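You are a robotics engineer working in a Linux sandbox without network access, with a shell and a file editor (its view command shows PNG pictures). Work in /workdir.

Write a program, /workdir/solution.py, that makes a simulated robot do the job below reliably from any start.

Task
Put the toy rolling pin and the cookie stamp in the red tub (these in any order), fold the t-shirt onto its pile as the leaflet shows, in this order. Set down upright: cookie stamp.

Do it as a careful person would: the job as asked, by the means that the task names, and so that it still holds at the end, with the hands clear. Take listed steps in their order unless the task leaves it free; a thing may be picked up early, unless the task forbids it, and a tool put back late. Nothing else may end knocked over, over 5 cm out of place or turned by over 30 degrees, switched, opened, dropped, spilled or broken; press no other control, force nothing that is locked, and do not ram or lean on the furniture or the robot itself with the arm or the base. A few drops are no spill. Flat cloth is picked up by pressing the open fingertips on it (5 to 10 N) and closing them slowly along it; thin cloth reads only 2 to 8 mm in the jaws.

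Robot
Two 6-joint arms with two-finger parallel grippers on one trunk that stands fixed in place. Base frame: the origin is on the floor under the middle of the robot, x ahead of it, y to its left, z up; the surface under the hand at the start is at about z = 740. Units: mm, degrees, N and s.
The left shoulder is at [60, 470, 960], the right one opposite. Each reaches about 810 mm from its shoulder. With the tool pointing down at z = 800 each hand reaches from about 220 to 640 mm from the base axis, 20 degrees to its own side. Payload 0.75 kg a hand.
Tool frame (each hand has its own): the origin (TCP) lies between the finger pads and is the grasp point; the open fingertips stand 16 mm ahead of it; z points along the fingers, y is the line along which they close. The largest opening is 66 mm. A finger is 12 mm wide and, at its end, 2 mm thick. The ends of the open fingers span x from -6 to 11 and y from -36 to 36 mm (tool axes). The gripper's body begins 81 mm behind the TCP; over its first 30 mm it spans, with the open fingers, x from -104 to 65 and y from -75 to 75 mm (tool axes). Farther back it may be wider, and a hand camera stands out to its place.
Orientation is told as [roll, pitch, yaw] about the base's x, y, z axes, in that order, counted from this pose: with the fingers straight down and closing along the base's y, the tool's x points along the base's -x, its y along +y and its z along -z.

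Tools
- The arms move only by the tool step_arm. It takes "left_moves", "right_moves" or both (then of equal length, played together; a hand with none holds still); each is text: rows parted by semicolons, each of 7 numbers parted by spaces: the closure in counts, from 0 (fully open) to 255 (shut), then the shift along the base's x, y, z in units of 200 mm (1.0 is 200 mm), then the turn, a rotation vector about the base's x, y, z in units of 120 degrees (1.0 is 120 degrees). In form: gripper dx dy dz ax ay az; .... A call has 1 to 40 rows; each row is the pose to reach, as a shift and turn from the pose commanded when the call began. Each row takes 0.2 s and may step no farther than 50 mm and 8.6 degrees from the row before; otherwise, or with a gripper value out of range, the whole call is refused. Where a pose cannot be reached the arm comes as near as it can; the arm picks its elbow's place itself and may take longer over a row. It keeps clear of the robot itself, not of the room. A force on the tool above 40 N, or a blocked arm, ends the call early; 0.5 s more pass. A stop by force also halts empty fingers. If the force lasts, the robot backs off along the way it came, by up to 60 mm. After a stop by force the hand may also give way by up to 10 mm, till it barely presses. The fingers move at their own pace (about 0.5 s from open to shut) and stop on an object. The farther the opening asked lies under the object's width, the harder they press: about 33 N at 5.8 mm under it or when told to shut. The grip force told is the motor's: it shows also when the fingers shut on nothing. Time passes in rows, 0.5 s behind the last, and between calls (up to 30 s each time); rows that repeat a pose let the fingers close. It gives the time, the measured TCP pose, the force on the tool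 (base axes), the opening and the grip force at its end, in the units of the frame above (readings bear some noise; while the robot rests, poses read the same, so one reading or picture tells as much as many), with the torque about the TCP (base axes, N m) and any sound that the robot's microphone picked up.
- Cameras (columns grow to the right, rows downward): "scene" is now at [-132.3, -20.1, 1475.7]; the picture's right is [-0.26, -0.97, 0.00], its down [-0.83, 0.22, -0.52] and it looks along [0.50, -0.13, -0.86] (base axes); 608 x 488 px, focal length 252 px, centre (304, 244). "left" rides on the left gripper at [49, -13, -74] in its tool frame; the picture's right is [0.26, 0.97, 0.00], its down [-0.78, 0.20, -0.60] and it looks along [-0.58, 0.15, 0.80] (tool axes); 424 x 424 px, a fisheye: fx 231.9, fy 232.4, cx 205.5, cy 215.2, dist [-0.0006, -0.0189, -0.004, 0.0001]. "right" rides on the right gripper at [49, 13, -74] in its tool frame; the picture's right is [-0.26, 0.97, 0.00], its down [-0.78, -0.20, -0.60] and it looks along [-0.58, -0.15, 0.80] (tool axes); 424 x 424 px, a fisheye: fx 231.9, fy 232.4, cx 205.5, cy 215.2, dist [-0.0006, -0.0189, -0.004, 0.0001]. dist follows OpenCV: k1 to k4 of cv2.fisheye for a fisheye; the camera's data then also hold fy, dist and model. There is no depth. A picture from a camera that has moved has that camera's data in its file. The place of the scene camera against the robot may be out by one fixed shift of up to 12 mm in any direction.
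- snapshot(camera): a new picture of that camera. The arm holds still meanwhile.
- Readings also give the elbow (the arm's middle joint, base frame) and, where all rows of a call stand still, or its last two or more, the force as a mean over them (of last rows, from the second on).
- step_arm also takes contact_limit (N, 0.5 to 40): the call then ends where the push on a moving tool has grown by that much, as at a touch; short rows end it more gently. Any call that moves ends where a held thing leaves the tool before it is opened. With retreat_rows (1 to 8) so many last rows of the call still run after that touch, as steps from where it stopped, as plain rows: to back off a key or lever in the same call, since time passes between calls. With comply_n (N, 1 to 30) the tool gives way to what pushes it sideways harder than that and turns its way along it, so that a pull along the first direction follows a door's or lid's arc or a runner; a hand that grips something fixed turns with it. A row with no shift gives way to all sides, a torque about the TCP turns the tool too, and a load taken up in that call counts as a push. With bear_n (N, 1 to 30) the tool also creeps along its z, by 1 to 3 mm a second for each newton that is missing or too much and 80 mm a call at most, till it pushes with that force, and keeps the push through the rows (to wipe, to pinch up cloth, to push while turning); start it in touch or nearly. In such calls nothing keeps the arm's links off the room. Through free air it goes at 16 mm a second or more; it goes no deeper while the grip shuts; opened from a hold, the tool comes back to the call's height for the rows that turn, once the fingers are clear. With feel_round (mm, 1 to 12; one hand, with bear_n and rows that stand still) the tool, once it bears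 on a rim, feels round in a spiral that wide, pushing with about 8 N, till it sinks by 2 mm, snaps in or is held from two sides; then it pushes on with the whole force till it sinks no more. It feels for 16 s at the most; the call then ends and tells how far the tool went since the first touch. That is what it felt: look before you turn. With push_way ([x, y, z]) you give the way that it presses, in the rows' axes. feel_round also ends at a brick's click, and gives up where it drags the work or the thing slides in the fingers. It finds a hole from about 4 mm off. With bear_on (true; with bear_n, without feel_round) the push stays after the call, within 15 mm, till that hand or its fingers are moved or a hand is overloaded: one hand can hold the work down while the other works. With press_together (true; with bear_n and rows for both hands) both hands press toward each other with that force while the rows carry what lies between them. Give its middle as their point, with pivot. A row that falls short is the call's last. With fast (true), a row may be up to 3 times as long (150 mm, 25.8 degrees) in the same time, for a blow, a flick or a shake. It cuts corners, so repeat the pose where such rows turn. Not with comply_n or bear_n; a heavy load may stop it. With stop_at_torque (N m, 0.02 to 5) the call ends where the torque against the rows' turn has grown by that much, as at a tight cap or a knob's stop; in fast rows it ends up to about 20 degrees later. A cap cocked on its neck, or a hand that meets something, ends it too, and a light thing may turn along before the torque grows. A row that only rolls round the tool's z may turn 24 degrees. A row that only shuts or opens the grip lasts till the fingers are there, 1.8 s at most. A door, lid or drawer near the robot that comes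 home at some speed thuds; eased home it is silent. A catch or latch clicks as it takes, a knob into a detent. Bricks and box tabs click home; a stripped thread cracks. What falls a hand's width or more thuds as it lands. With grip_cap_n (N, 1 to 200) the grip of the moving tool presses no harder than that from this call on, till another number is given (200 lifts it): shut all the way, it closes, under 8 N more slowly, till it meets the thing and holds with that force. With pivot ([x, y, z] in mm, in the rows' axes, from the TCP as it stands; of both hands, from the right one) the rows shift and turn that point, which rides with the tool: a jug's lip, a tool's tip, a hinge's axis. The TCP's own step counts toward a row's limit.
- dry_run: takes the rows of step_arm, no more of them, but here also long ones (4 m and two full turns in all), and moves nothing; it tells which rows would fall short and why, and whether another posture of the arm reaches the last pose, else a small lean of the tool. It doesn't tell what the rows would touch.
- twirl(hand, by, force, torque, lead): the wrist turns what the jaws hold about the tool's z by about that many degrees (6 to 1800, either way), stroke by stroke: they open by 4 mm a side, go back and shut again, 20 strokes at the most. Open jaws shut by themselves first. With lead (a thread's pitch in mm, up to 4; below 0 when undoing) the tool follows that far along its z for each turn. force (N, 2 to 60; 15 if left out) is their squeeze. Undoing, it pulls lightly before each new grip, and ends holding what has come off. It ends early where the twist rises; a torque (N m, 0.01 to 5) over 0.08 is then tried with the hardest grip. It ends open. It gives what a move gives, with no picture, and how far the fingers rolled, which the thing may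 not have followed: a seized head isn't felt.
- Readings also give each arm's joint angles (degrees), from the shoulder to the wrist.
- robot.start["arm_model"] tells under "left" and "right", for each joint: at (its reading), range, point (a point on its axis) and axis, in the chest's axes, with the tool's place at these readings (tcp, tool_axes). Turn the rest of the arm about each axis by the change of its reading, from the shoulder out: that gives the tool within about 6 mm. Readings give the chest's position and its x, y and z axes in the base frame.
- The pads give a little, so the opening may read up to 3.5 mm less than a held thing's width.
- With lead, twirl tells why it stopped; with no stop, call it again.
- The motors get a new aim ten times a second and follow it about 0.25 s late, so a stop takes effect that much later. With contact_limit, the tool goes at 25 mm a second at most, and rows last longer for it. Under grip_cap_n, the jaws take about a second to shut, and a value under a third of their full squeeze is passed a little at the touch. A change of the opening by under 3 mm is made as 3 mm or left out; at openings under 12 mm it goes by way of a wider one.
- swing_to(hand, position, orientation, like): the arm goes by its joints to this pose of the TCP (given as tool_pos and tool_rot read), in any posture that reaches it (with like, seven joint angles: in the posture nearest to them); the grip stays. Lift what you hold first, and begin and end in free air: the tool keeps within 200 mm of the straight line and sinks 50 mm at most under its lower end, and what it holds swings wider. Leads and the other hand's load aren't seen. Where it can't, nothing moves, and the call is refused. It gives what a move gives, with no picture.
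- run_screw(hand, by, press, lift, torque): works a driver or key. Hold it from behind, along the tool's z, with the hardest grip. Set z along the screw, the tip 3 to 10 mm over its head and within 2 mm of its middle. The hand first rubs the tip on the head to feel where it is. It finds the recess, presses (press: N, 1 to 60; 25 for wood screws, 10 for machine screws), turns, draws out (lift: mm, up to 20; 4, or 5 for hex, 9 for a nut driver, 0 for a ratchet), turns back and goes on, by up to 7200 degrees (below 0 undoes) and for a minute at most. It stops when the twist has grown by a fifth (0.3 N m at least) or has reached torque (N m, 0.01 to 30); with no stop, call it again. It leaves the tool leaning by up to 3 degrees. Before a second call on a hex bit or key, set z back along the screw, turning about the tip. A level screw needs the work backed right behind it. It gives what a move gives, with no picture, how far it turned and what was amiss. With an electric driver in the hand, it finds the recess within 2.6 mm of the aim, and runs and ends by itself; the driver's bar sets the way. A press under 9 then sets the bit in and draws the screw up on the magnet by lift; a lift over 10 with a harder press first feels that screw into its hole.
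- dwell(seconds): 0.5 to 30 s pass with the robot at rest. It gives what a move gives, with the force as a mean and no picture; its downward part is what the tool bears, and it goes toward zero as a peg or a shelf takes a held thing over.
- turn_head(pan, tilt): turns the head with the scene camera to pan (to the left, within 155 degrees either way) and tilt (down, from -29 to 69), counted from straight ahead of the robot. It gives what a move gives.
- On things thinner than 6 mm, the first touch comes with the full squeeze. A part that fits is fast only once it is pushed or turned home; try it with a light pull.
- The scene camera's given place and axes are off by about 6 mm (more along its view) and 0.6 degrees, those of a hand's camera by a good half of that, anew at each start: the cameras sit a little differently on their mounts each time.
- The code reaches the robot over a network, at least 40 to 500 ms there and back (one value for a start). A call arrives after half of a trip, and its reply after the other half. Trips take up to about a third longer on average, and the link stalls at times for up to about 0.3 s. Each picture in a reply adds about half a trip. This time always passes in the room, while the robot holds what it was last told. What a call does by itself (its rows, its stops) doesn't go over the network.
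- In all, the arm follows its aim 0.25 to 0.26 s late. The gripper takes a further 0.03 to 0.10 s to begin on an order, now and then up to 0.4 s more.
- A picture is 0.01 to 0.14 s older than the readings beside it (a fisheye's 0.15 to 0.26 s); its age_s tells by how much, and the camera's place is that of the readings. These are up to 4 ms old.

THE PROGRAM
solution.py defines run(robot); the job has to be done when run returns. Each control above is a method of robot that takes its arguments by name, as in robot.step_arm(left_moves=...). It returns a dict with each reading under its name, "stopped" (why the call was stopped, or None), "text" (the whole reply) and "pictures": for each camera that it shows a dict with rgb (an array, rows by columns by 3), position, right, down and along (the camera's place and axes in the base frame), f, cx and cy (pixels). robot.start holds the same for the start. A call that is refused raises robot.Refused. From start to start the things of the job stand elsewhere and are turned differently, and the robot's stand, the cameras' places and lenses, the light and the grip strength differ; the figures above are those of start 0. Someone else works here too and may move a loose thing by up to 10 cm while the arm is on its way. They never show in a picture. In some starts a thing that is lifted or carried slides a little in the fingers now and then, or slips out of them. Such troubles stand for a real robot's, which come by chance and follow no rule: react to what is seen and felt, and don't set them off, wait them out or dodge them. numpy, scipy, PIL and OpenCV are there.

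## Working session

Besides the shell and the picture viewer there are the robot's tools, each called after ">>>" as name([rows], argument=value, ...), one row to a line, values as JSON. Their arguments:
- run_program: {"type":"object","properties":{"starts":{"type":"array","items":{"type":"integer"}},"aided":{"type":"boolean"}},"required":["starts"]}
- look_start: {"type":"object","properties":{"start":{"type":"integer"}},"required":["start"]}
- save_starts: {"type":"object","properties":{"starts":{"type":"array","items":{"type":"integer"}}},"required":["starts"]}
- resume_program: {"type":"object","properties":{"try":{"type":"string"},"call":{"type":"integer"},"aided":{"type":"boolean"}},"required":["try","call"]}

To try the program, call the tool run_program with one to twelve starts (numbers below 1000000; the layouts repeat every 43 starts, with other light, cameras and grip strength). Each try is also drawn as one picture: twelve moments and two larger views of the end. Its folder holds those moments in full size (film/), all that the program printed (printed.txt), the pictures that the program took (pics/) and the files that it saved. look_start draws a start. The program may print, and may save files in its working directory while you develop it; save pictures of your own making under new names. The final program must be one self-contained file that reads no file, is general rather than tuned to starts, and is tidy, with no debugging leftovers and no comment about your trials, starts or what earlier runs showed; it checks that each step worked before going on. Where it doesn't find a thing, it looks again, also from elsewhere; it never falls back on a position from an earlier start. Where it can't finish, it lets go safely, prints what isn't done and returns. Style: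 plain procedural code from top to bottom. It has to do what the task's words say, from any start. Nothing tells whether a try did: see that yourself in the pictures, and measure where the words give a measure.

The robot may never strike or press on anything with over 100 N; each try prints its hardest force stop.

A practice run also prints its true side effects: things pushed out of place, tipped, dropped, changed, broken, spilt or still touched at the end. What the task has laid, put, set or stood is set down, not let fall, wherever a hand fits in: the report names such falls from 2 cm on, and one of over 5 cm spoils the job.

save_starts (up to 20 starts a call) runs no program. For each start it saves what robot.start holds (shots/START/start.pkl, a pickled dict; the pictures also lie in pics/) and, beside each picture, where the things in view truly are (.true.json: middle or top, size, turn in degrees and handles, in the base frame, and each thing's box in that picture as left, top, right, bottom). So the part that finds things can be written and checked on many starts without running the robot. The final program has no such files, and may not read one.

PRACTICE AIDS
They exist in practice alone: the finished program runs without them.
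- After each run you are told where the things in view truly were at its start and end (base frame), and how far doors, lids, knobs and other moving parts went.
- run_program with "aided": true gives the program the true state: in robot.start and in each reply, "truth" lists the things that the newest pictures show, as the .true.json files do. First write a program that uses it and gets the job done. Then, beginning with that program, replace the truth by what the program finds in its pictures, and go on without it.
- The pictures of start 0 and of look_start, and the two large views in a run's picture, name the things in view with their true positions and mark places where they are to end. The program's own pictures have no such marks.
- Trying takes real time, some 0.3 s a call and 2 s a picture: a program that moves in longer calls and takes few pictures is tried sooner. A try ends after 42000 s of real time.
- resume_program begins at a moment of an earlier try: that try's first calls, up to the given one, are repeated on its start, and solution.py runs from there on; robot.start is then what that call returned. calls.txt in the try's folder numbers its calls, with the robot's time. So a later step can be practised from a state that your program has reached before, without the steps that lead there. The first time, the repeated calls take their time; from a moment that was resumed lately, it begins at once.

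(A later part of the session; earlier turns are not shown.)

```bash
cd /workdir && cat dev.py sheet.py multi.py fake.py; cat start0/pics/000_scene.json; ls shots/0 shots/0/pics
```

```text
import json,pickle,glob,os,numpy as np,cv2
def load(path):
    c=json.load(open(path.replace('.png','.json')))
    for k in ('position','right','down','along'): c[k]=np.array(c[k],float)
    c['rgb']=cv2.imread(path)[:,:,::-1].copy()
    return c
def project(c,P):
    d=np.asarray(P,float)-c['position']
    x,y,z=d@c['right'],d@c['down'],d@c['along']
    if c.get('model')=='fisheye':
        r=np.hypot(x,y)+1e-9; t=np.arctan2(r,z); k=c['dist']
        td=t*(1+k[0]*t**2+k[1]*t**4+k[2]*t**6+k[3]*t**8)
        td=np.where(t>1.4,9,td)
        return np.stack([c['cx']+c['f']*td*x/r,c['cy']+c['fy']*td*y/r],-1)
    z=np.maximum(z,1)
    return np.stack([c['cx']+c['f']*x/z,c['cy']+c['f']*y/z],-1)
def top(c,z=742,x0=150,x1=850,y0=-800,y1=400,s=1.0,grid=True):
    X,Y=np.meshgrid(np.arange(x1,x0,-s),np.arange(y1,y0,-s),indexing='ij')
    uv=project(c,np.stack([X,Y,np.full_like(X,z)],-1)).astype(np.float32)
    im=cv2.remap(c['rgb'],uv[...,0],uv[...,1],cv2.INTER_CUBIC)[:,:,::-1].copy()
    if grid:
        o=im.copy()
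        for x in range(int(np.ceil(x0/100))*100,int(x1),100):
            r=int((x1-x)/s); cv2.line(o,(0,r),(im.shape[1],r),(255,255,255),1); cv2.putText(im,str(x),(0,r-2),0,.4,(0,255,255),1)
        for y in range(int(np.ceil(y0/100))*100,int(y1),100):
            r=int((y1-y)/s); cv2.line(o,(r,0),(r,im.shape[0]),(255,255,255),1); cv2.putText(im,str(y),(r+2,12),0,.4,(0,255,255),1)
        im=cv2.addWeighted(im,.8,o,.2,0)
    return im
def grid(ims,n):
    h=max(i.shape[0] for i in ims); w=max(i.shape[1] for i in ims)
    ims=[np.pad(i,((0,h-i.shape[0]),(0,w-i.shape[1]),(0,0))) for i in ims]
    while len(ims)%n: ims.append(np.zeros_like(ims[0]))
    return np.vstack([np.hstack(ims[i:i+n]) for i in range(0,len(ims),n)])
import sys
from dev import *
d="runs/"+sys.argv[1]
sel=sys.argv[2] if len(sys.argv)>2 else 'all'
n=int(sys.argv[3]) if len(sys.argv)>3 else 4
fs=sorted(glob.glob(d+'/pics/*.png'))
fs=[f for f in fs if not os.path.basename(f).startswith('000')]
if sel in('scene','left','right'): fs=[f for f in fs if sel in os.path.basename(f)]
elif sel=='hand': fs=[f for f in fs if 'scene' not in os.path.basename(f)]
elif sel!='all':
    a,b=map(int,sel.split(':')); fs=fs[a:b]
ims=[]
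for f in fs:
    if 'scene' in os.path.basename(f):
        c=load(f); u,v=project(c,[460,-190,800]).astype(int); u=min(max(u,110),498); v=min(max(v,110),378)
        im=cv2.resize(c['rgb'][v-106:v+106,u-106:u+106,::-1],(424,424),interpolation=cv2.INTER_CUBIC)
    else: im=cv2.imread(f)[::-1,::-1].copy()
    cv2.putText(im,os.path.basename(f)[:-4],(2,14),0,.5,(0,255,255),1); ims.append(im)
cv2.imwrite('v/a.png',grid(ims,n)); print(len(ims))
import sys
from dev import *
run=sys.argv[1]; cam=sys.argv[2]; idx=[int(i) for i in sys.argv[3].split(',')]
sz=int(sys.argv[4]) if len(sys.argv)>4 else 280
ds=sorted(glob.glob(f'runs/{run}_*'),key=lambda d:int(d.split('start')[1].split('_')[0]))
if len(sys.argv)>5: ds=[d for d in ds if d.split('start')[1] in sys.argv[5].split(',')]
cols=[]
for d in ds:
    fs=[f for f in sorted(glob.glob(d+f'/pics/*_{cam}.png')) if not os.path.basename(f).startswith('000')]
    ims=[]
    for i in idx:
        try: f=fs[i]
        except IndexError: ims.append(np.zeros((sz,sz,3),np.uint8)); continue
        if cam=='scene':
            c=load(f); u,v=project(c,[480,-200,800]).astype(int); u=min(max(u,110),498); v=min(max(v,110),378)
            im=cv2.resize(c['rgb'][v-95:v+95,u-95:u+95,::-1],(sz,sz),interpolation=cv2.INTER_CUBIC)
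        else: im=cv2.resize(cv2.imread(f)[::-1,::-1],(sz,sz),interpolation=cv2.INTER_AREA)
        cv2.putText(im,d.split('start')[1]+' '+os.path.basename(f)[:3],(2,14),0,.5,(0,255,255),1); ims.append(im)
    cols.append(np.vstack(ims))
cv2.imwrite('v/a.png',grid(cols,min(len(cols),6)))
"kinematic stand-in for the robot, to catch errors before a real try"
import sys,json,pickle,os,numpy as np,importlib.util
from scipy.spatial.transform import Rotation as Rot
class Fake:
    class Refused(Exception): pass
    def __init__(s,n):
        s.start=pickle.load(open(f'/workdir/shots/{n}/start.pkl','rb')); s.start['truth']=json.load(open(f'/workdir/shots/{n}/pics/000_scene.true.json'))['things']; s.r=dict(s.start); s.r['text']=''
    def step_arm(s,left_moves=None,right_moves=None,**k):
        s.r=dict(s.r)
        for h,m in(('left',left_moves),('right',right_moves)):
            if not m: continue
            a=np.array([[float(x) for x in r.split()] for r in m.split(';')]); assert len(a)<=40
            b=np.vstack([np.zeros(7),a]); assert np.linalg.norm(np.diff(b[:,1:4],axis=0),axis=1).max()<=.25
            R=Rot.from_rotvec(b[:,4:]*120,degrees=True); assert np.degrees((R[1:]*R[:-1].inv()).magnitude()).max()<=8.6,np.degrees((R[1:]*R[:-1].inv()).magnitude())
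            s.r[h+'_tool_pos']=(np.array(s.r[h+'_tool_pos'])+a[-1,1:4]*200).tolist(); s.r[h+'_tool_rot']=(R[-1]*Rot.from_euler('xyz',s.r[h+'_tool_rot'],degrees=True)).as_euler('xyz',degrees=True).tolist(); s.r[h+'_gripper_width']=max(3,66*(1-a[-1,0]/255))
        s.r['time_s']+=.6+.2*len(a); return s.r
    def snapshot(s,camera): return s.start
if __name__=='__main__':
    sp=importlib.util.spec_from_file_location('sol','/workdir/solution.py'); m=importlib.util.module_from_spec(sp); sp.loader.exec_module(m)
    os.makedirs('/tmp/fk',exist_ok=True); os.chdir('/tmp/fk')
    for n in sys.argv[1:]:
        open('log.txt','w').close(); m.run(Fake(int(n))); print(n); os.system("grep -E '!' log.txt | head -%s; tail -2 log.txt | head -1 | cut -c1-30"%os.environ.get('N',5))
{"position": [-132.3, -20.1, 1475.7], "right": [-0.259, -0.9659, 0.0], "down": [-0.8261, 0.2215, -0.5181], "along": [0.5005, -0.1342, -0.8553], "f": 251.6, "cx": 304.0, "cy": 244.0, "age_s": 0.046}shots/0:
pics
start.pkl

shots/0/pics:
000_left.json
000_left.png
000_left.true.json
000_right.json
000_right.png
000_right.true.json
000_scene.json
000_scene.png
000_scene.true.json
```

View /workdir/start0/pics/000_scene.png

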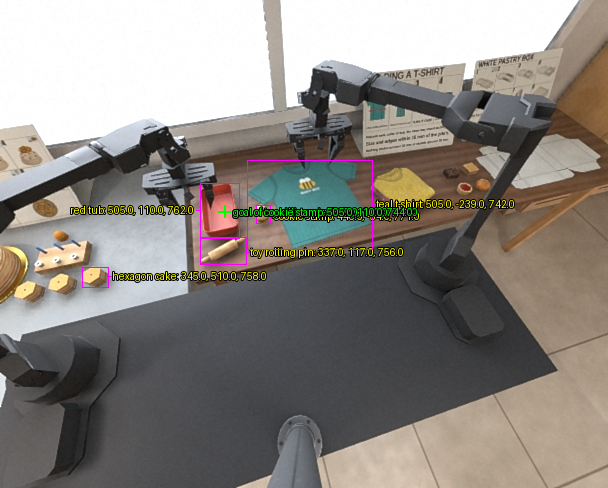

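>>> run_program(starts=[2,6,7,15,16,10], aided=true)

```text
start 2: the program ran to its end; ended at 108 s after 66 calls; force stops 0; side effects: none; picture: runs/008_start2/film.png
truly, at the start (base frame, mm): toy rolling pin middle [322.0, 210.0, 756.0], turned -102.0 degrees; kid tub top [505.0, 210.0, 744.0], turned -90.0 degrees; cookie stamp middle [468.0, 77.0, 771.0], turned -90.0 degrees; teal t-shirt middle [505.0, -140.0, 742.0], its own corners (two of the hem, then the upper outer ends) [[287.0, -7.0, 742.0], [314.0, -307.0, 743.0], [626.0, -360.0, 743.0], [586.0, 99.0, 743.0]], the middle of its top edge [684.0, -124.0, 742.0], 100% lying open; red tub middle [505.0, 210.0, 762.0], turned -90.0 degrees
truly, at the end (base frame, mm): toy rolling pin middle [513.0, 211.0, 760.0], turned 10.0 degrees; kid tub top [495.0, 215.0, 744.0], turned -90.0 degrees; cookie stamp middle [431.0, 231.0, 775.0], turned -80.0 degrees; teal t-shirt middle [505.0, -140.0, 742.0], its own corners (two of the hem, then the upper outer ends) [[287.0, -7.0, 742.0], [314.0, -307.0, 743.0], [626.0, -360.0, 743.0], [586.0, 99.0, 743.0]], the middle of its top edge [684.0, -124.0, 742.0], 100% lying open; folded yellow t-shirt middle [426.0, -462.0, 770.0], turned -85.0 degrees; folded pink t-shirt middle [431.0, -455.0, 750.0], turned -87.0 degrees; jam tart middle [365.0, -715.0, 750.0], turned -90.0 degrees; chocolate brownie middle [455.0, -715.0, 751.0], turned -95.0 degrees; red tub middle [495.0, 215.0, 762.0], turned -90.0 degrees; honey bun middle [365.0, -800.0, 752.0], turned -90.0 degrees; hexagon cake middle [345.0, 610.0, 758.0], turned -90.0 degrees; cake square middle [455.0, -800.0, 752.0], turned -86.0 degrees; t-shirt leaflet middle [686.0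, -630.0, 873.0], turned -95.0 degrees

start 6: the program ran to its end; ended at 118 s after 66 calls; force stops 0; side effects: none; picture: runs/008_start6/film.png
truly, at the start (base frame, mm): toy rolling pin middle [342.0, 103.0, 756.0], turned -90.0 degrees; kid tub top [505.0, 210.0, 744.0], turned -90.0 degrees; cookie stamp middle [452.0, 52.0, 771.0], turned -78.0 degrees; teal t-shirt middle [505.0, -140.0, 742.0], its own corners (two of the hem, then the upper outer ends) [[287.0, -7.0, 742.0], [314.0, -307.0, 743.0], [626.0, -360.0, 743.0], [586.0, 99.0, 743.0]], the middle of its top edge [684.0, -124.0, 742.0], 100% lying open; red tub middle [505.0, 210.0, 762.0], turned -90.0 degrees; folded yellow t-shirt middle [431.0, -462.0, 770.0], turned -110.0 degrees; folded pink t-shirt middle [434.0, -460.0, 750.0], turned -112.0 degrees
truly, at the end (base frame, mm): toy rolling pin middle [517.0, 215.0, 760.0], turned 10.0 degrees; kid tub top [500.0, 215.0, 744.0], turned -91.0 degrees; cookie stamp middle [437.0, 233.0, 775.0], turned -64.0 degrees; teal t-shirt middle [448.0, -306.0, 759.0], its own corners (two of the hem, then the upper outer ends) [[504.0, -359.0, 794.0], [485.0, -263.0, 741.0], [554.0, -350.0, 755.0], [429.0, -317.0, 756.0]], the middle of its top edge [432.0, -349.0, 777.0], 25% lying open; folded yellow t-shirt middle [431.0, -462.0, 770.0], turned -110.0 degrees; jam tart middle [365.0, -715.0, 750.0], turned -90.0 degrees; folded pink t-shirt middle [434.0, -460.0, 750.0], turned -112.0 degrees; chocolate brownie middle [455.0, -715.0, 751.0], turned -95.0 degrees; red tub middle [500.0, 215.0, 762.0], turned -91.0 degrees; honey bun middle [365.0, -800.0, 752.0], turned -90.0 degrees; cake square middle [455.0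, -800.0, 752.0], turned -86.0 degrees; hexagon cake middle [345.0, 610.0, 758.0], turned -90.0 degrees; t-shirt leaflet middle [706.0, -658.0, 873.0], turned -93.0 degrees; hexagon cake middle [345.0, 700.0, 758.0], turned -90.0 degrees; white pastry box inner wall middle [440.0, -902.0, 741.0], turned to 0.0 degrees (shut 90.0, open 0.0)
truly, parts that move: white pastry box inner wall turns from 90 (shut) to 0 (open) degrees: 0 at the start, 0 to 0 on the way, 0 at the end

start 7: the program ran to its end; ended at 123 s after 66 calls; force stops 0; side effects: none; picture: runs/008_start7/film.png
truly, at the start (base frame, mm): toy rolling pin middle [317.0, 130.0, 756.0], turned -86.0 degrees; kid tub top [505.0, 210.0, 744.0], turned -90.0 degrees; cookie stamp middle [448.0, 100.0, 771.0], turned -117.0 degrees; teal t-shirt middle [505.0, -140.0, 742.0], its own corners (two of the hem, then the upper outer ends) [[287.0, -7.0, 742.0], [314.0, -307.0, 743.0], [626.0, -360.0, 743.0], [586.0, 99.0, 743.0]], the middle of its top edge [684.0, -124.0, 742.0], 100% lying open; red tub middle [505.0, 210.0, 762.0], turned -90.0 degrees; folded yellow t-shirt middle [422.0, -537.0, 770.0], turned -112.0 degrees; folded pink t-shirt middle [425.0, -535.0, 750.0], turned -115.0 degrees
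truly, at the end (base frame, mm): toy rolling pin middle [517.0, 211.0, 760.0], turned 10.0 degrees; kid tub top [502.0, 210.0, 744.0], turned -90.0 degrees; cookie stamp middle [436.0, 227.0, 775.0], turned -105.0 degrees; teal t-shirt middle [446.0, -194.0, 756.0], its own corners (two of the hem, then the upper outer ends) [[438.0, -249.0, 769.0], [449.0, -231.0, 772.0], [599.0, -79.0, 741.0], [484.0, -188.0, 746.0]], the middle of its top edge [472.0, -269.0, 741.0], 31% lying open; folded yellow t-shirt middle [422.0, -537.0, 770.0], turned -112.0 degrees; folded pink t-shirt middle [425.0, -535.0, 750.0], turned -115.0 degrees; jam tart middle [365.0, -715.0, 750.0], turned -90.0 degrees; chocolate brownie middle [455.0, -715.0, 751.0], turned -95.0 degrees; red tub middle [502.0, 210.0, 762.0], turned -90.0 degrees; honey bun middle [365.0, -800.0, 752.0], turned -90.0 degrees; hexagon cake middle [345.0, 610.0, 758.0], turned -90.0 degrees; cake square middle [455.0, -800.0, 752.0], turned -86.0 degrees; t-shirt leaflet middle [700.0, -592.0, 873.0], turned -86.0 degrees; birthday candle middle [474.0, 670.0, 775.0], turned -90.0 degrees; hexagon cake middle [345.0, 700.0, 758.0], turned -90.0 degrees; white pastry box inner wall middle [440.0, -902.0, 741.0], turned to 0.0 degrees (shut 90.0, open 0.0)
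truly, parts that move: white pastry box inner wall turns from 90 (shut) to 0 (open) degrees: 0 at the start, 0 to 0 on the way, 0 at the end

start 15: the program ran to its end; ended at 149 s after 72 calls; force stops 0; side effects: none; picture: runs/008_start15/film.png
truly, at the start (base frame, mm): toy rolling pin middle [323.0, 146.0, 756.0], turned -106.0 degrees; kid tub top [505.0, 210.0, 744.0], turned -90.0 degrees; cookie stamp middle [461.0, 61.0, 771.0], turned -70.0 degrees; teal t-shirt middle [505.0, -140.0, 742.0], its own corners (two of the hem, then the upper outer ends) [[287.0, -7.0, 742.0], [314.0, -307.0, 743.0], [626.0, -360.0, 743.0], [586.0, 99.0, 743.0]], the middle of its top edge [684.0, -124.0, 742.0], 100% lying open; red tub middle [505.0, 210.0, 762.0], turned -90.0 degrees; folded yellow t-shirt middle [399.0, -442.0, 770.0], turned -89.0 degrees; folded pink t-shirt middle [405.0, -437.0, 750.0], turned -91.0 degrees
truly, at the end (base frame, mm): toy rolling pin middle [521.0, 214.0, 760.0], turned 9.0 degrees; kid tub top [501.0, 218.0, 744.0], turned -93.0 degrees; cookie stamp middle [438.0, 237.0, 775.0], turned -64.0 degrees; teal t-shirt middle [416.0, -238.0, 759.0], its own corners (two of the hem, then the upper outer ends) [[410.0, -295.0, 797.0], [424.0, -323.0, 804.0], [377.0, -225.0, 760.0], [454.0, -191.0, 759.0]], the middle of its top edge [436.0, -287.0, 742.0], 18% lying open; folded yellow t-shirt middle [399.0, -442.0, 770.0], turned -89.0 degrees; folded pink t-shirt middle [405.0, -437.0, 750.0], turned -91.0 degrees; jam tart middle [365.0, -715.0, 750.0], turned -90.0 degrees; chocolate brownie middle [455.0, -715.0, 751.0], turned -95.0 degrees; red tub middle [501.0, 218.0, 762.0], turned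 -93.0 degrees; honey bun middle [365.0, -800.0, 752.0], turned -90.0 degrees; hexagon cake middle [345.0, 610.0, 758.0], turned -90.0 degrees; cake square middle [455.0, -800.0, 752.0], turned -86.0 degrees; t-shirt leaflet middle [682.0, -642.0, 873.0], turned -98.0 degrees; birthday candle middle [474.0, 670.0, 775.0], turned -90.0 degrees; hexagon cake middle [345.0, 700.0, 758.0], turned -90.0 degrees; white pastry box inner wall middle [440.0, -902.0, 741.0], turned to 0.0 degrees (shut 90.0, open 0.0)
truly, parts that move: white pastry box inner wall turns from 90 (shut) to 0 (open) degrees: 0 at the start, 0 to 0 on the way, 0 at the end

start 16: the program ran to its end; ended at 114 s after 66 calls; force stops 0; side effects: none; picture: runs/008_start16/film.png
truly, at the start (base frame, mm): toy rolling pin middle [282.0, 118.0, 756.0], turned -81.0 degrees; kid tub top [455.0, 160.0, 744.0], turned -90.0 degrees; cookie stamp middle [383.0, 33.0, 771.0], turned -99.0 degrees; teal t-shirt middle [455.0, -190.0, 742.0], its own corners (two of the hem, then the upper outer ends) [[237.0, -57.0, 742.0], [264.0, -357.0, 743.0], [576.0, -410.0, 743.0], [536.0, 49.0, 743.0]], the middle of its top edge [634.0, -174.0, 742.0], 100% lying open; red tub middle [455.0, 160.0, 762.0], turned -90.0 degrees
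truly, at the end (base frame, mm): toy rolling pin middle [472.0, 161.0, 760.0], turned 8.0 degrees; kid tub top [453.0, 165.0, 744.0], turned -91.0 degrees; cookie stamp middle [389.0, 186.0, 775.0], turned -90.0 degrees; teal t-shirt middle [381.0, -296.0, 761.0], its own corners (two of the hem, then the upper outer ends) [[443.0, -391.0, 746.0], [445.0, -269.0, 741.0], [445.0, -370.0, 743.0], [384.0, -307.0, 750.0]], the middle of its top edge [340.0, -349.0, 742.0], 24% lying open; folded yellow t-shirt middle [383.0, -550.0, 770.0], turned -118.0 degrees; folded pink t-shirt middle [385.0, -547.0, 750.0], turned -120.0 degrees; jam tart middle [315.0, -765.0, 750.0], turned -90.0 degrees; chocolate brownie middle [405.0, -765.0, 751.0], turned -95.0 degrees; red tub middle [453.0, 165.0, 762.0], turned -91.0 degrees; hexagon cake middle [295.0, 560.0, 758.0], turned -90.0 degrees; honey bun middle [315.0, -850.0, 752.0], turned -90.0 degrees; cake square middle [405.0, -850.0, 752.0], turned -86.0 degrees; t-shirt leaflet middle [647.0, -669.0, 873.0], turned -84.0 degrees; hexagon cake middle [295.0, 650.0, 758.0], turned -90.0 degrees; low wooden block middle [400.0, 670.0, 753.0], turned -90.0 degrees

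start 10: the program ran to its end; ended at 119 s after 66 calls; force stops 0; side effects: none; picture: runs/008_start10/film.png
truly, at the start (base frame, mm): toy rolling pin middle [327.0, 166.0, 756.0], turned 119.0 degrees; kid tub top [505.0, 160.0, 744.0], turned -90.0 degrees; cookie stamp middle [368.0, 19.0, 771.0], turned -51.0 degrees; teal t-shirt middle [505.0, -190.0, 742.0], its own corners (two of the hem, then the upper outer ends) [[287.0, -57.0, 742.0], [314.0, -357.0, 743.0], [626.0, -410.0, 743.0], [586.0, 49.0, 743.0]], the middle of its top edge [684.0, -174.0, 742.0], 100% lying open; red tub middle [505.0, 160.0, 762.0], turned -90.0 degrees
truly, at the end (base frame, mm): toy rolling pin middle [516.0, 180.0, 760.0], turned -170.0 degrees; kid tub top [502.0, 171.0, 744.0], turned -92.0 degrees; cookie stamp middle [440.0, 197.0, 775.0], turned -35.0 degrees; teal t-shirt middle [416.0, -238.0, 762.0], its own corners (two of the hem, then the upper outer ends) [[433.0, -307.0, 797.0], [467.0, -323.0, 763.0], [324.0, -208.0, 760.0], [429.0, -225.0, 765.0]], the middle of its top edge [430.0, -342.0, 742.0], 23% lying open; folded yellow t-shirt middle [414.0, -588.0, 770.0], turned -89.0 degrees; folded pink t-shirt middle [420.0, -583.0, 750.0], turned -91.0 degrees; jam tart middle [365.0, -765.0, 750.0], turned -90.0 degrees; hexagon cake middle [345.0, 560.0, 758.0], turned -90.0 degrees; red tub middle [502.0, 171.0, 762.0], turned -92.0 degrees; chocolate brownie middle [455.0, -765.0, 751.0], turned -95.0 degrees; honey bun middle [365.0, -850.0, 752.0], turned -90.0 degrees; hexagon cake middle [345.0, 650.0, 758.0], turned -90.0 degrees; cake square middle [455.0, -850.0, 752.0], turned -86.0 degrees
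```

```bash
cd /workdir && python3 multi.py 008 scene 0,1,2,3,4,5,6,7,8 230 && grep -E "pinch|stopped|!|>" runs/008_start*/log.txt | cut -c1-200 | head -80
```

```text
runs/008_start10/log.txt:#19  32.5 [76] pinch l cmd [309,-119,733,-85,1,-14] err [1,-2,11] F [3,-4,11] w 2.5 g 20 q [65,66,0,38,7,62,-22] 
runs/008_start10/log.txt:#25  41.7 [204] pinch r cmd [565,-60,733,23,16,7] err [1,1,11] F [6,6,10] w 3.2 g 25 q [40,64,0,42,-5,55,20] 
runs/008_start10/log.txt:     > right hand out of reach, approached as far as the arm can: row 8 (row 8: joint 6 at its end (1 is at the shoulder); short by 9.0 mm and 1.0 degrees)
runs/008_start10/log.txt:#44  76.5 [423] pinch r cmd [587,-189,737,71,1,1] err [0,1,5] F [4,2,5] w 7.0 g 4 q [28,66,0,38,0,74,-44] stopped in row 5 (right hand): the held thing left the tool; the comm
runs/008_start10/log.txt:#44  76.5 [423] pinch l cmd [499,21,737,-74,4,-11] err [1,-3,6] F [-4,4,4] w 7.8 g 0 q [44,66,0,38,6,65,-32] stopped in row 5 (right hand): the held thing left the tool; the c
runs/008_start10/log.txt:#57 106.2 [657] pinch r cmd [387,17,727,10,0,0] err [8,2,19] F [-3,-7,10] w 6.8 g 6 q [56,66,0,36,-2,78,47] 
runs/008_start15/log.txt:#25  50.5 [104] pinch l cmd [308,-70,736,5,2,0] err [2,-1,10] F [1,-3,11] w 3.2 g 33 q [66,65,0,39,-2,74,72] 
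runs/008_start15/log.txt:#31  61.3 [248] pinch r cmd [554,-10,734,21,25,10] err [2,0,12] F [-7,-9,10] w 3.1 g 22 q [46,65,0,44,-14,46,32] 
runs/008_start15/log.txt:     > right hand out of reach, approached as far as the arm can: row 8 (row 8: joint 6 at its end (1 is at the shoulder); short by 6.0 mm and 1.0 degrees)
runs/008_start15/log.txt:#50 102.7 [554] pinch r cmd [607,-166,742,97,-1,44] err [-1,3,6] F [4,1,11] w 1.8 g 33 q [16,66,0,48,50,63,-105] 
runs/008_start15/log.txt:#50 102.7 [554] pinch l cmd [498,79,737,-73,0,0] err [0,-3,6] F [6,-7,14] w 3.1 g 32 q [42,64,0,40,0,74,-31] 
runs/008_start15/log.txt:#63 133.6 [770] pinch r cmd [369,66,738,101,-1,10] err [-3,5,7] F [2,6,14] w 7.6 g 16 q [58,66,0,38,7,68,-46] 
runs/008_start16/log.txt:     > left hand out of reach, approached as far as the arm can: row 9 (row 9: the arm would meet the robot's body; short by 18.0 mm and 0.0 degrees)
runs/008_start16/log.txt:     > left hand out of reach, approached as far as the arm can: row 1 (row 1: the arm would meet the robot's body; short by 7.0 mm and 0.0 degrees)
runs/008_start16/log.txt:#19  32.5 [33] pinch l cmd [262,-117,812,4,44,0] err [0,-1,1] F [-1,8,9] w 0.0 g 26 q [85,64,0,39,-46,77,100] 
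runs/008_start16/log.txt:     > left hand out of reach, approached as far as the arm can: row 1 (row 1: the arm would meet the robot's body; short by 16.0 mm and 0.0 degrees)
runs/008_start16/log.txt:#25  41.7 [90] pinch r cmd [584,-91,735,17,16,5] err [0,1,9] F [-4,-3,8] w 3.1 g 24 q [38,64,0,42,-7,56,23] 
runs/008_start16/log.txt:     > right hand out of reach, approached as far as the arm can: row 8 (row 8: joint 6 at its end (1 is at the shoulder); short by 21.0 mm and 1.0 degrees)
runs/008_start16/log.txt:     ! short over left -56 [497, -206, 757, -54, 24, -34, 40]
runs/008_start16/log.txt:     > left hand out of reach, approached as far as the arm can: row 15 (row 15: joint 2 at its end (1 is at the shoulder); short by 11.0 mm and 4.0 degrees)
runs/008_start16/log.txt:     ! short down left -1000000000 [500, -215, 758, -53, 33, -46, 40]
runs/008_start16/log.txt:     > left hand out of reach, approached as far as the arm can: row 2 (row 2: joint 2 at its end (1 is at the shoulder); short by 4.0 mm and 1.0 degrees)
runs/008_start16/log.txt:     ! short pinch left -12 [489, -182, 798, -53, 38, -53, 32]
runs/008_start16/log.txt:#44  74.7 [273] pinch r cmd [551,-287,790,88,-1,-1] err [3,1,2] F [-2,-1,2] w 39.0 g 0 q [21,46,0,68,0,67,-67] 
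runs/008_start16/log.txt:#44  74.7 [273] pinch l cmd [489,-182,799,-53,38,-53] err [-1,1,8] F [0,-2,0] w 40.9 g 0 q [57,71,0,40,-36,4,39] 
runs/008_start16/log.txt:     > left hand out of reach, approached as far as the arm can: row 1 (row 1: joint 2 at its end (1 is at the shoulder); short by 8.0 mm and 0.0 degrees)
runs/008_start16/log.txt:     ! short fold2 left -54 [492, -209, 758, -56, 0, 0, 0]
runs/008_start16/log.txt:     > left hand out of reach, approached as far as the arm can: row 1 (row 1: joint 2 at its end (1 is at the shoulder); short by 18.0 mm and 1.0 degrees)
runs/008_start16/log.txt:     ! short let go left -8 [486, -181, 801, -53, 38, -54, 0]
runs/008_start16/log.txt:#57 100.5 [440] pinch r cmd [548,-220,737,-53,0,0] err [2,1,10] F [-3,-2,14] w 7.9 g 13 q [27,54,0,60,0,65,80] 
runs/008_start2/log.txt:     > left hand out of reach, approached as far as the arm can: row 7 (row 7: the arm would meet the other arm; short by 10.0 mm and 0.0 degrees)
runs/008_start2/log.txt:     > left hand out of reach, approached as far as the arm can: row 1 (row 1: the arm would meet the other arm; short by 6.0 mm and 0.0 degrees)
runs/008_start2/log.txt:#19  33.0 [34] pinch l cmd [339,-22,807,5,4,1] err [1,-2,2] F [-4,5,0] w 0.0 g 24 q [62,51,0,54,-4,73,69] 
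runs/008_start2/log.txt:     > left hand out of reach, approached as far as the arm can: row 1 (row 1: the arm would meet the other arm; short by 9.0 mm and 0.0 degrees)
runs/008_start2/log.txt:     > right hand out of reach, approached as far as the arm can: row 1 (row 1: the arm would meet the other arm; short by 45.0 mm and 5.0 degrees)
runs/008_start2/log.txt:     ! short down right -180 [876, -21, 739, 0, 0, -1, 40]
runs/008_start2/log.txt:     > right hand out of reach, approached as far as the arm can: row 1 (row 1: the arm would meet the other arm; short by 6.0 mm and 0.0 degrees)
runs/008_start2/log.txt:#25  40.2 [42] pinch r cmd [282,-68,1018,0,0,-1] err [1,0,1] F [1,2,0] w 0.0 g 24 q [61,21,0,66,0,94,61] 
runs/008_start2/log.txt:     > right hand out of reach, approached as far as the arm can: row 2 (row 2: the arm would meet the other arm; short by 26.0 mm and 1.0 degrees)
runs/008_start2/log.txt:     > right hand out of reach, approached as far as the arm can: row 9 (row 9: joint 6 at its end (1 is at the shoulder); short by 20.0 mm and 1.0 degrees)
runs/008_start2/log.txt:     ! short over left -135 [323, -326, 757, -14, 41, -10, 40]
runs/008_start2/log.txt:     > left hand out of reach, approached as far as the arm can: row 18 (row 18: joint 2 at its end (1 is at the shoulder); short by 20.0 mm and 7.0 degrees)
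runs/008_start2/log.txt:     ! short down left -1000000000 [323, -326, 776, -16, 48, -42, 40]
runs/008_start2/log.txt:     > left hand out of reach, approached as far as the arm can: row 2 (row 2: joint 2 at its end (1 is at the shoulder); short by 9.0 mm and 4.0 degrees)
runs/008_start2/log.txt:     ! short pinch left -10 [318, -244, 818, -16, 50, -47, 32]
runs/008_start2/log.txt:#44  73.3 [70] pinch r cmd [573,-388,803,118,-1,0] err [3,2,1] F [0,0,3] w 0.0 g 24 q [9,44,0,70,0,68,-108] 
runs/008_start2/log.txt:#44  73.3 [70] pinch l cmd [318,-244,818,-16,51,-51] err [-1,4,-6] F [0,0,1] w 0.0 g 25 q [79,71,0,44,-95,32,136] 
runs/008_start2/log.txt:     ! short fold2 left -162 [281, -420, 752, -35, 0, 0, 0]
runs/008_start2/log.txt:     > left hand out of reach, approached as far as the arm can: row 1 (row 1: joint 2 at its end (1 is at the shoulder); short by 20.0 mm and 5.0 degrees)
runs/008_start2/log.txt:     ! short let go left -11 [312, -251, 826, -17, 51, -51, 26]
runs/008_start2/log.txt:     > left hand out of reach, approached as far as the arm can: row 3 (row 3: joint 2 at its end (1 is at the shoulder); short by 9.0 mm and 1.0 degrees)
runs/008_start2/log.txt:     ! short park left -8 [317, -242, 814, -17, 51, -52, 26]
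runs/008_start2/log.txt:#57  93.0 [96] pinch r cmd [312,-153,724,95,0,0] err [5,-3,23] F [-3,-3,2] w 0.0 g 24 q [52,31,0,108,-3,41,-41] 
runs/008_start6/log.txt:     > left hand out of reach, approached as far as the arm can: row 12 (row 12: the arm would meet the other arm; short by 23.0 mm and 6.0 degrees)
runs/008_start6/log.txt:     > left hand out of reach, approached as far as the arm can: row 1 (row 1: the arm would meet the other arm; short by 5.0 mm and 0.0 degrees)
runs/008_start6/log.txt:#19  34.2 [34] pinch l cmd [322,-48,802,-78,0,-1] err [-2,0,-1] F [1,-4,3] w 0.0 g 25 q [63,56,0,45,1,78,-16] 
runs/008_start6/log.txt:#25  44.5 [93] pinch r cmd [636,-39,733,17,47,18] err [2,4,15] F [2,2,9] w 3.1 g 21 q [42,66,0,53,-57,18,72] 
runs/008_start6/log.txt:     > right hand out of reach, approached as far as the arm can: row 8 (row 8: joint 6 at its end (1 is at the shoulder); short by 9.0 mm and 1.0 degrees)
runs/008_start6/log.txt:     ! short over left -95 [537, -229, 757, -64, 19, -38, 40]
runs/008_start6/log.txt:     > left hand out of reach, approached as far as the arm can: row 16 (row 16: joint 2 at its end (1 is at the shoulder); short by 21.0 mm and 5.0 degrees)
runs/008_start6/log.txt:     ! short down left -1000000000 [533, -220, 779, -60, 32, -55, 40]
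runs/008_start6/log.txt:     > left hand out of reach, approached as far as the arm can: row 1 (row 1: joint 2 at its end (1 is at the shoulder); short by 6.0 mm and 2.0 degrees)
runs/008_start6/log.txt:     ! short pinch left -11 [511, -170, 807, -60, 33, -56, 32]
runs/008_start6/log.txt:#44  80.2 [280] pinch r cmd [582,-351,802,76,-1,0] err [3,2,4] F [2,0,2] w 39.8 g 0 q [13,47,0,63,0,71,-63] 
runs/008_start6/log.txt:#44  80.2 [280] pinch l cmd [511,-170,808,-60,34,-57] err [-1,0,7] F [1,0,0] w 41.1 g 0 q [53,71,0,40,60,6,-63] 
runs/008_start6/log.txt:     > left hand out of reach, approached as far as the arm can: row 2 (row 2: joint 2 at its end (1 is at the shoulder); short by 6.0 mm and 0.0 degrees)
runs/008_start6/log.txt:     ! short fold2 left -92 [531, -231, 758, -65, 0, 0, 0]
runs/008_start6/log.txt:     > left hand out of reach, approached as far as the arm can: row 1 (row 1: joint 2 at its end (1 is at the shoulder); short by 17.0 mm and 1.0 degrees)
runs/008_start6/log.txt:     ! short let go left -7 [509, -170, 814, -61, 34, -57, 0]
runs/008_start6/log.txt:#57 105.6 [431] pinch r cmd [579,-250,737,-60,0,0] err [6,2,9] F [4,1,12] w 7.5 g 9 q [23,60,0,49,0,72,83] 
runs/008_start7/log.txt:#19  36.8 [131] pinch l cmd [308,-70,737,5,2,-1] err [1,2,6] F [-1,5,7] w 4.4 g 6 q [66,64,0,42,-3,72,72] 
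runs/008_start7/log.txt:#25  45.7 [241] pinch r cmd [561,-13,736,20,26,10] err [1,2,10] F [5,7,8] w 3.0 g 33 q [46,66,0,42,-16,46,34] 
runs/008_start7/log.txt:     > right hand out of reach, approached as far as the arm can: row 8 (row 8: joint 6 at its end (1 is at the shoulder); short by 6.0 mm and 1.0 degrees)
runs/008_start7/log.txt:#44  79.9 [463] pinch r cmd [601,-151,742,99,-2,45] err [2,4,6] F [-2,-1,12] w 0.0 g 22 q [17,67,0,47,50,62,-106] 
runs/008_start7/log.txt:#44  79.9 [463] pinch l cmd [486,96,737,-71,0,0] err [2,-3,6] F [2,-1,11] w 3.7 g 33 q [41,58,0,53,0,68,-30] 
runs/008_start7/log.txt:#57 109.1 [667] pinch r cmd [361,84,739,106,-4,15] err [1,4,6] F [-4,-5,10] w 6.3 g 11 q [58,68,0,35,13,67,-54] 
```

View /workdir/v/a.png

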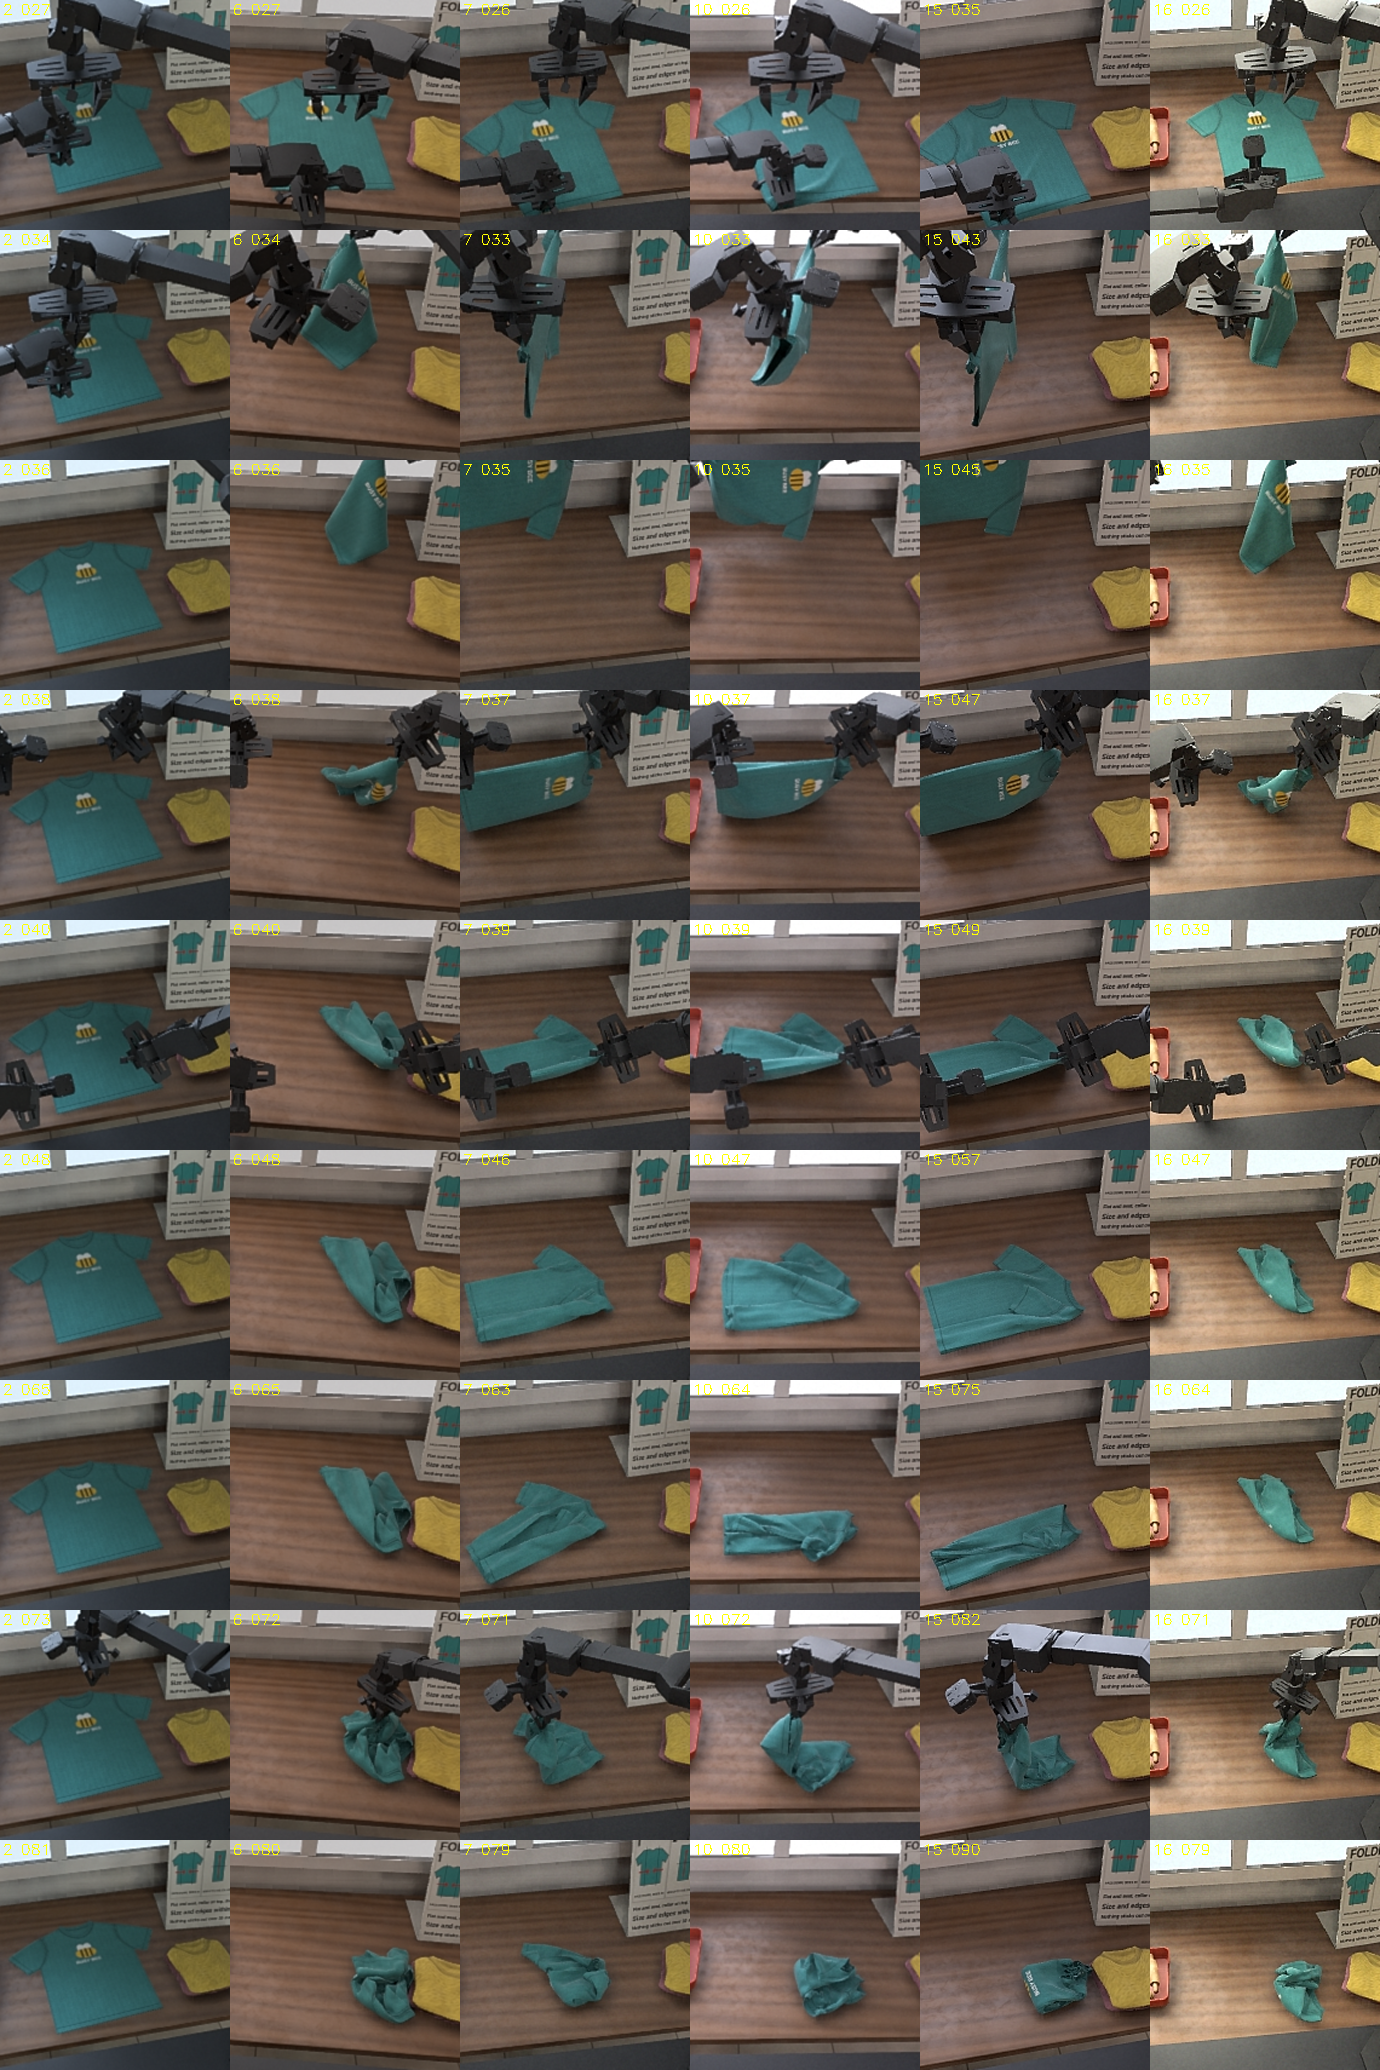

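```bash
cd /workdir && python3 sheet.py 008_start15 hand 4 && cat runs/008_start15/log.txt | cut -c1-220 | sed -n 20,120p
```

```text
14
#22  44.7 [42] over l cmd [309,-68,752,5,2,0] err [1,3,3] F [-1,2,2] w 41.0 g 0 q [66,64,0,39,-2,76,71] 
#23  46.6 [57] down l cmd [308,-70,734,5,2,0] err [2,0,12] F [-3,8,10] w 40.3 g 0 q [66,65,0,38,-2,75,72] 
#25  50.5 [104] pinch l cmd [308,-70,736,5,2,0] err [2,-1,10] F [1,-3,11] w 3.2 g 33 q [66,65,0,39,-2,74,72] 
#26  52.2 [128] pull l cmd [229,-75,764,5,2,0] err [6,11,-19] F [8,-14,-2] w 3.2 g 33 q [73,58,0,53,-3,70,80] 
   truth  {corners:[[214,-32,724],[249,-291,741],[564,-332,742],[490,119,742]],top_z:756,own_corners:[[214,-32,724],[249,-291,741],[564,-332,742],[490,119,742]],lies_open:1,neck:[610,-93,742]}
#28  56.5 [185] over r cmd [551,-13,756,21,24,9] err [-3,-5,0] F [-6,-7,2] w 40.0 g 0 q [46,63,0,45,-13,49,31] 
#29  57.8 [201] down r cmd [554,-10,738,21,25,10] err [1,-2,9] F [0,0,7] w 40.1 g 0 q [46,65,0,44,-14,47,32] 
#31  61.3 [248] pinch r cmd [554,-10,734,21,25,10] err [2,0,12] F [-7,-9,10] w 3.1 g 22 q [46,65,0,44,-14,46,32] 
D 323.248454116216
#32  65.3 [291] lift l cmd [250,-30,1087,-21,5,-12] err [1,-5,-22] F [0,0,-5] w 3.1 g 34 q [69,34,0,36,0,99,49] 
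#32  65.3 [291] lift r cmd [552,-146,1087,-9,22,14] err [4,6,-23] F [3,4,-1] w 2.9 g 20 q [34,35,0,37,0,83,42] 
   truth  {corners:[[234,-37,1050],[617,-146,948],[617,-146,948],[236,-16,1041]],top_z:1075,own_corners:[[234,-19,1031],[254,-17,832],[528,-157,767],[513,-90,942]],lies_open:0.15,neck:[601,-142,996]}
#34  69.6 [340] turn l cmd [640,120,1082,-82,39,-23] err [-2,-2,-3] F [-5,2,-1] w 3.1 g 33 q [31,41,0,32,2,64,-52] 
#34  69.6 [340] turn r cmd [685,-200,1082,-70,42,18] err [-1,5,1] F [1,2,3] w 2.7 g 20 q [24,40,0,35,-1,60,94] 
   truth  {corners:[[633,138,1072],[696,-233,1040],[730,-239,973],[683,119,860]],top_z:1096,own_corners:[[654,141,1054],[672,120,850],[676,-182,787],[703,-143,971]],lies_open:0.16,neck:[707,-228,1016]}
#36  72.4 [372] lay l cmd [466,95,957,-82,20,3] err [0,0,-17] F [8,-11,2] w 3.1 g 33 q [48,35,0,60,-15,77,-32] 
#36  72.4 [372] lay r cmd [511,-225,957,-70,20,3] err [0,1,-12] F [7,5,1] w 2.7 g 20 q [32,21,0,83,-10,60,106] 
   truth  {corners:[[455,112,925],[516,-264,899],[550,-277,835],[531,105,751]],top_z:953,own_corners:[[483,122,915],[524,105,742],[628,-155,741],[538,-169,826]],lies_open:0.28,neck:[520,-260,873]}
#38  75.1 [399] lay l cmd [296,71,756,-82,35,5] err [37,5,67] F [1,-3,2] w 3.1 g 33 q [69,30,0,98,-42,51,14] 
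#38  75.1 [399] lay r cmd [341,-249,756,-70,35,5] err [42,6,74] F [1,2,2] w 2.7 g 20 q [46,10,0,132,-66,23,175] 
     > right hand out of reach, approached as far as the arm can: row 8 (row 8: joint 6 at its end (1 is at the shoulder); short by 6.0 mm and 1.0 degrees)
   truth  {corners:[[328,99,826],[393,-284,786],[619,-174,741],[521,105,753]],top_z:837,own_corners:[[357,104,800],[518,105,742],[619,-174,741],[460,-175,750]],lies_open:0.64,neck:[410,-280,765]}
#40  78.2 [418] let go l cmd [285,115,933,-82,32,4] err [0,-1,-13] F [3,-7,-2] w 25.9 g 0 q [74,13,0,105,-37,63,8] 
#40  78.2 [418] let go r cmd [322,-274,940,-70,34,4] err [-1,1,-7] F [4,5,0] w 25.7 g 0 q [52,-16,0,136,-37,41,146] 
#41  80.5 [419] park l cmd [300,330,980,-30,0,0] err [-3,0,-10] F [0,0,-4] w 25.9 g 0 q [31,-13,0,118,0,76,0] 
#42  84.4 [422] view r cmd [330,-166,930,48,0,0] err [-4,-3,-5] F [-5,-5,-2] w 63.7 g 0 q [49,12,0,97,0,71,0] 
#44  87.2 [425] park r cmd [300,-560,980,0,0,0] err [-3,4,-5] F [-4,2,-4] w 63.7 g 0 q [-20,-18,0,122,0,77,-21] 
   truth  {corners:[[302,73,742],[366,-312,747],[613,-186,742],[512,99,752]],top_z:770,own_corners:[[362,80,748],[509,99,742],[620,-177,741],[464,-182,749]],lies_open:0.73,neck:[414,-293,742]}
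axis -82.69129517181808
#46  91.6 [431] over r cmd [603,-167,757,97,-4,42] err [-6,-2,-8] F [-9,-3,4] w 40.5 g 0 q [16,67,0,45,45,69,-99] 
#46  91.6 [431] over l cmd [497,81,752,-73,0,0] err [-2,3,-5] F [-2,3,2] w 41.0 g 0 q [42,63,0,42,0,75,-31] 
#47  93.5 [449] down r cmd [607,-166,739,97,-1,44] err [1,3,9] F [6,0,14] w 40.1 g 2 q [16,66,0,48,50,63,-104] 
#47  93.5 [449] down l cmd [498,79,734,-73,0,0] err [1,0,9] F [-8,10,16] w 41.2 g 1 q [42,64,0,40,0,75,-32] 
#50 102.7 [554] pinch r cmd [607,-166,742,97,-1,44] err [-1,3,6] F [4,1,11] w 1.8 g 33 q [16,66,0,48,50,63,-105] 
#50 102.7 [554] pinch l cmd [498,79,737,-73,0,0] err [0,-3,6] F [6,-7,14] w 3.1 g 32 q [42,64,0,40,0,74,-31] 
#51 108.0 [608] fold2 r cmd [346,-200,761,97,0,0] err [-3,-3,-10] F [5,4,0] w 1.8 g 33 q [43,29,0,110,0,43,-55] 
#51 108.0 [608] fold2 l cmd [395,68,752,-93,0,0] err [4,4,-4] F [8,-5,8] w 3.1 g 32 q [50,48,0,72,0,60,-43] 
#54 112.2 [655] let go l cmd [344,104,862,-93,0,0] err [0,2,-19] F [6,-7,-1] w 25.9 g 0 q [52,29,0,87,0,65,-42] 
#54 112.2 [655] let go r cmd [290,-237,871,97,0,0] err [-1,-1,-10] F [4,4,-2] w 25.7 g 0 q [45,6,0,120,0,56,-53] 
#55 114.6 [657] park l cmd [300,330,980,-30,0,0] err [2,-3,-7] F [5,-3,1] w 25.9 g 0 q [31,-12,0,117,0,76,0] 
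#56 116.7 [659] view r cmd [330,-166,930,48,0,0] err [-4,-3,-5] F [-4,-5,-2] w 65.7 g 0 q [48,12,0,97,0,71,-1] 
#58 119.5 [661] park r cmd [300,-560,980,0,0,0] err [-3,4,-4] F [-5,2,-2] w 65.7 g 0 q [-20,-18,0,122,0,77,-21] 
   truth  {corners:[[282,61,742],[389,-309,747],[482,-293,750],[393,89,742]],top_z:779,own_corners:[[346,74,757],[381,82,771],[367,-210,766],[447,-173,761]],lies_open:0.41,neck:[436,-287,742]}
#60 124.0 [667] over r cmd [367,62,753,101,-2,9] err [-3,-5,-7] F [-6,-10,4] w 65.7 g 0 q [58,65,0,39,6,71,-46] 
#61 125.3 [680] down r cmd [369,66,735,101,-1,10] err [1,2,10] F [5,5,17] w 66.1 g 1 q [58,66,0,37,7,69,-46] 
#63 133.6 [770] pinch r cmd [369,66,738,101,-1,10] err [-3,5,7] F [2,6,14] w 7.6 g 16 q [58,66,0,38,7,68,-46] 
#64 137.1 [806] hem r cmd [401,-112,908,101,0,0] err [-5,-1,-23] F [7,7,0] w 7.4 g 16 q [47,33,0,73,0,77,-55] 
   truth  {corners:[[329,-120,781],[392,-295,747],[483,-276,750],[454,-104,766]],top_z:936,own_corners:[[387,-98,903],[398,-92,929],[367,-195,767],[448,-160,761]],lies_open:0.2,neck:[438,-271,742]}
#66 140.4 [843] hem r cmd [435,-282,769,101,0,0] err [-3,1,-1] F [0,1,3] w 7.4 g 16 q [27,30,0,104,0,47,-75] 
#68 143.4 [874] let go r cmd [394,-324,879,101,0,0] err [-3,0,-13] F [5,3,-1] w 50.0 g 0 q [24,11,0,112,0,59,-78] 
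#69 145.8 [880] view r cmd [338,-251,900,38,0,0] err [-3,-3,-13] F [3,2,-3] w 66.1 g 0 q [38,7,0,113,0,62,-1] 
#71 148.2 [882] park r cmd [300,-560,980,0,0,0] err [-4,4,-9] F [-1,1,-3] w 66.1 g 0 q [-20,-18,0,122,0,76,-21] 
   truth  {corners:[[341,-182,763],[362,-307,757],[482,-309,755],[468,-161,772]],top_z:806,own_corners:[[410,-295,797],[424,-323,804],[377,-225,760],[454,-191,759]],lies_open:0.18,neck:[436,-287,742]}
```

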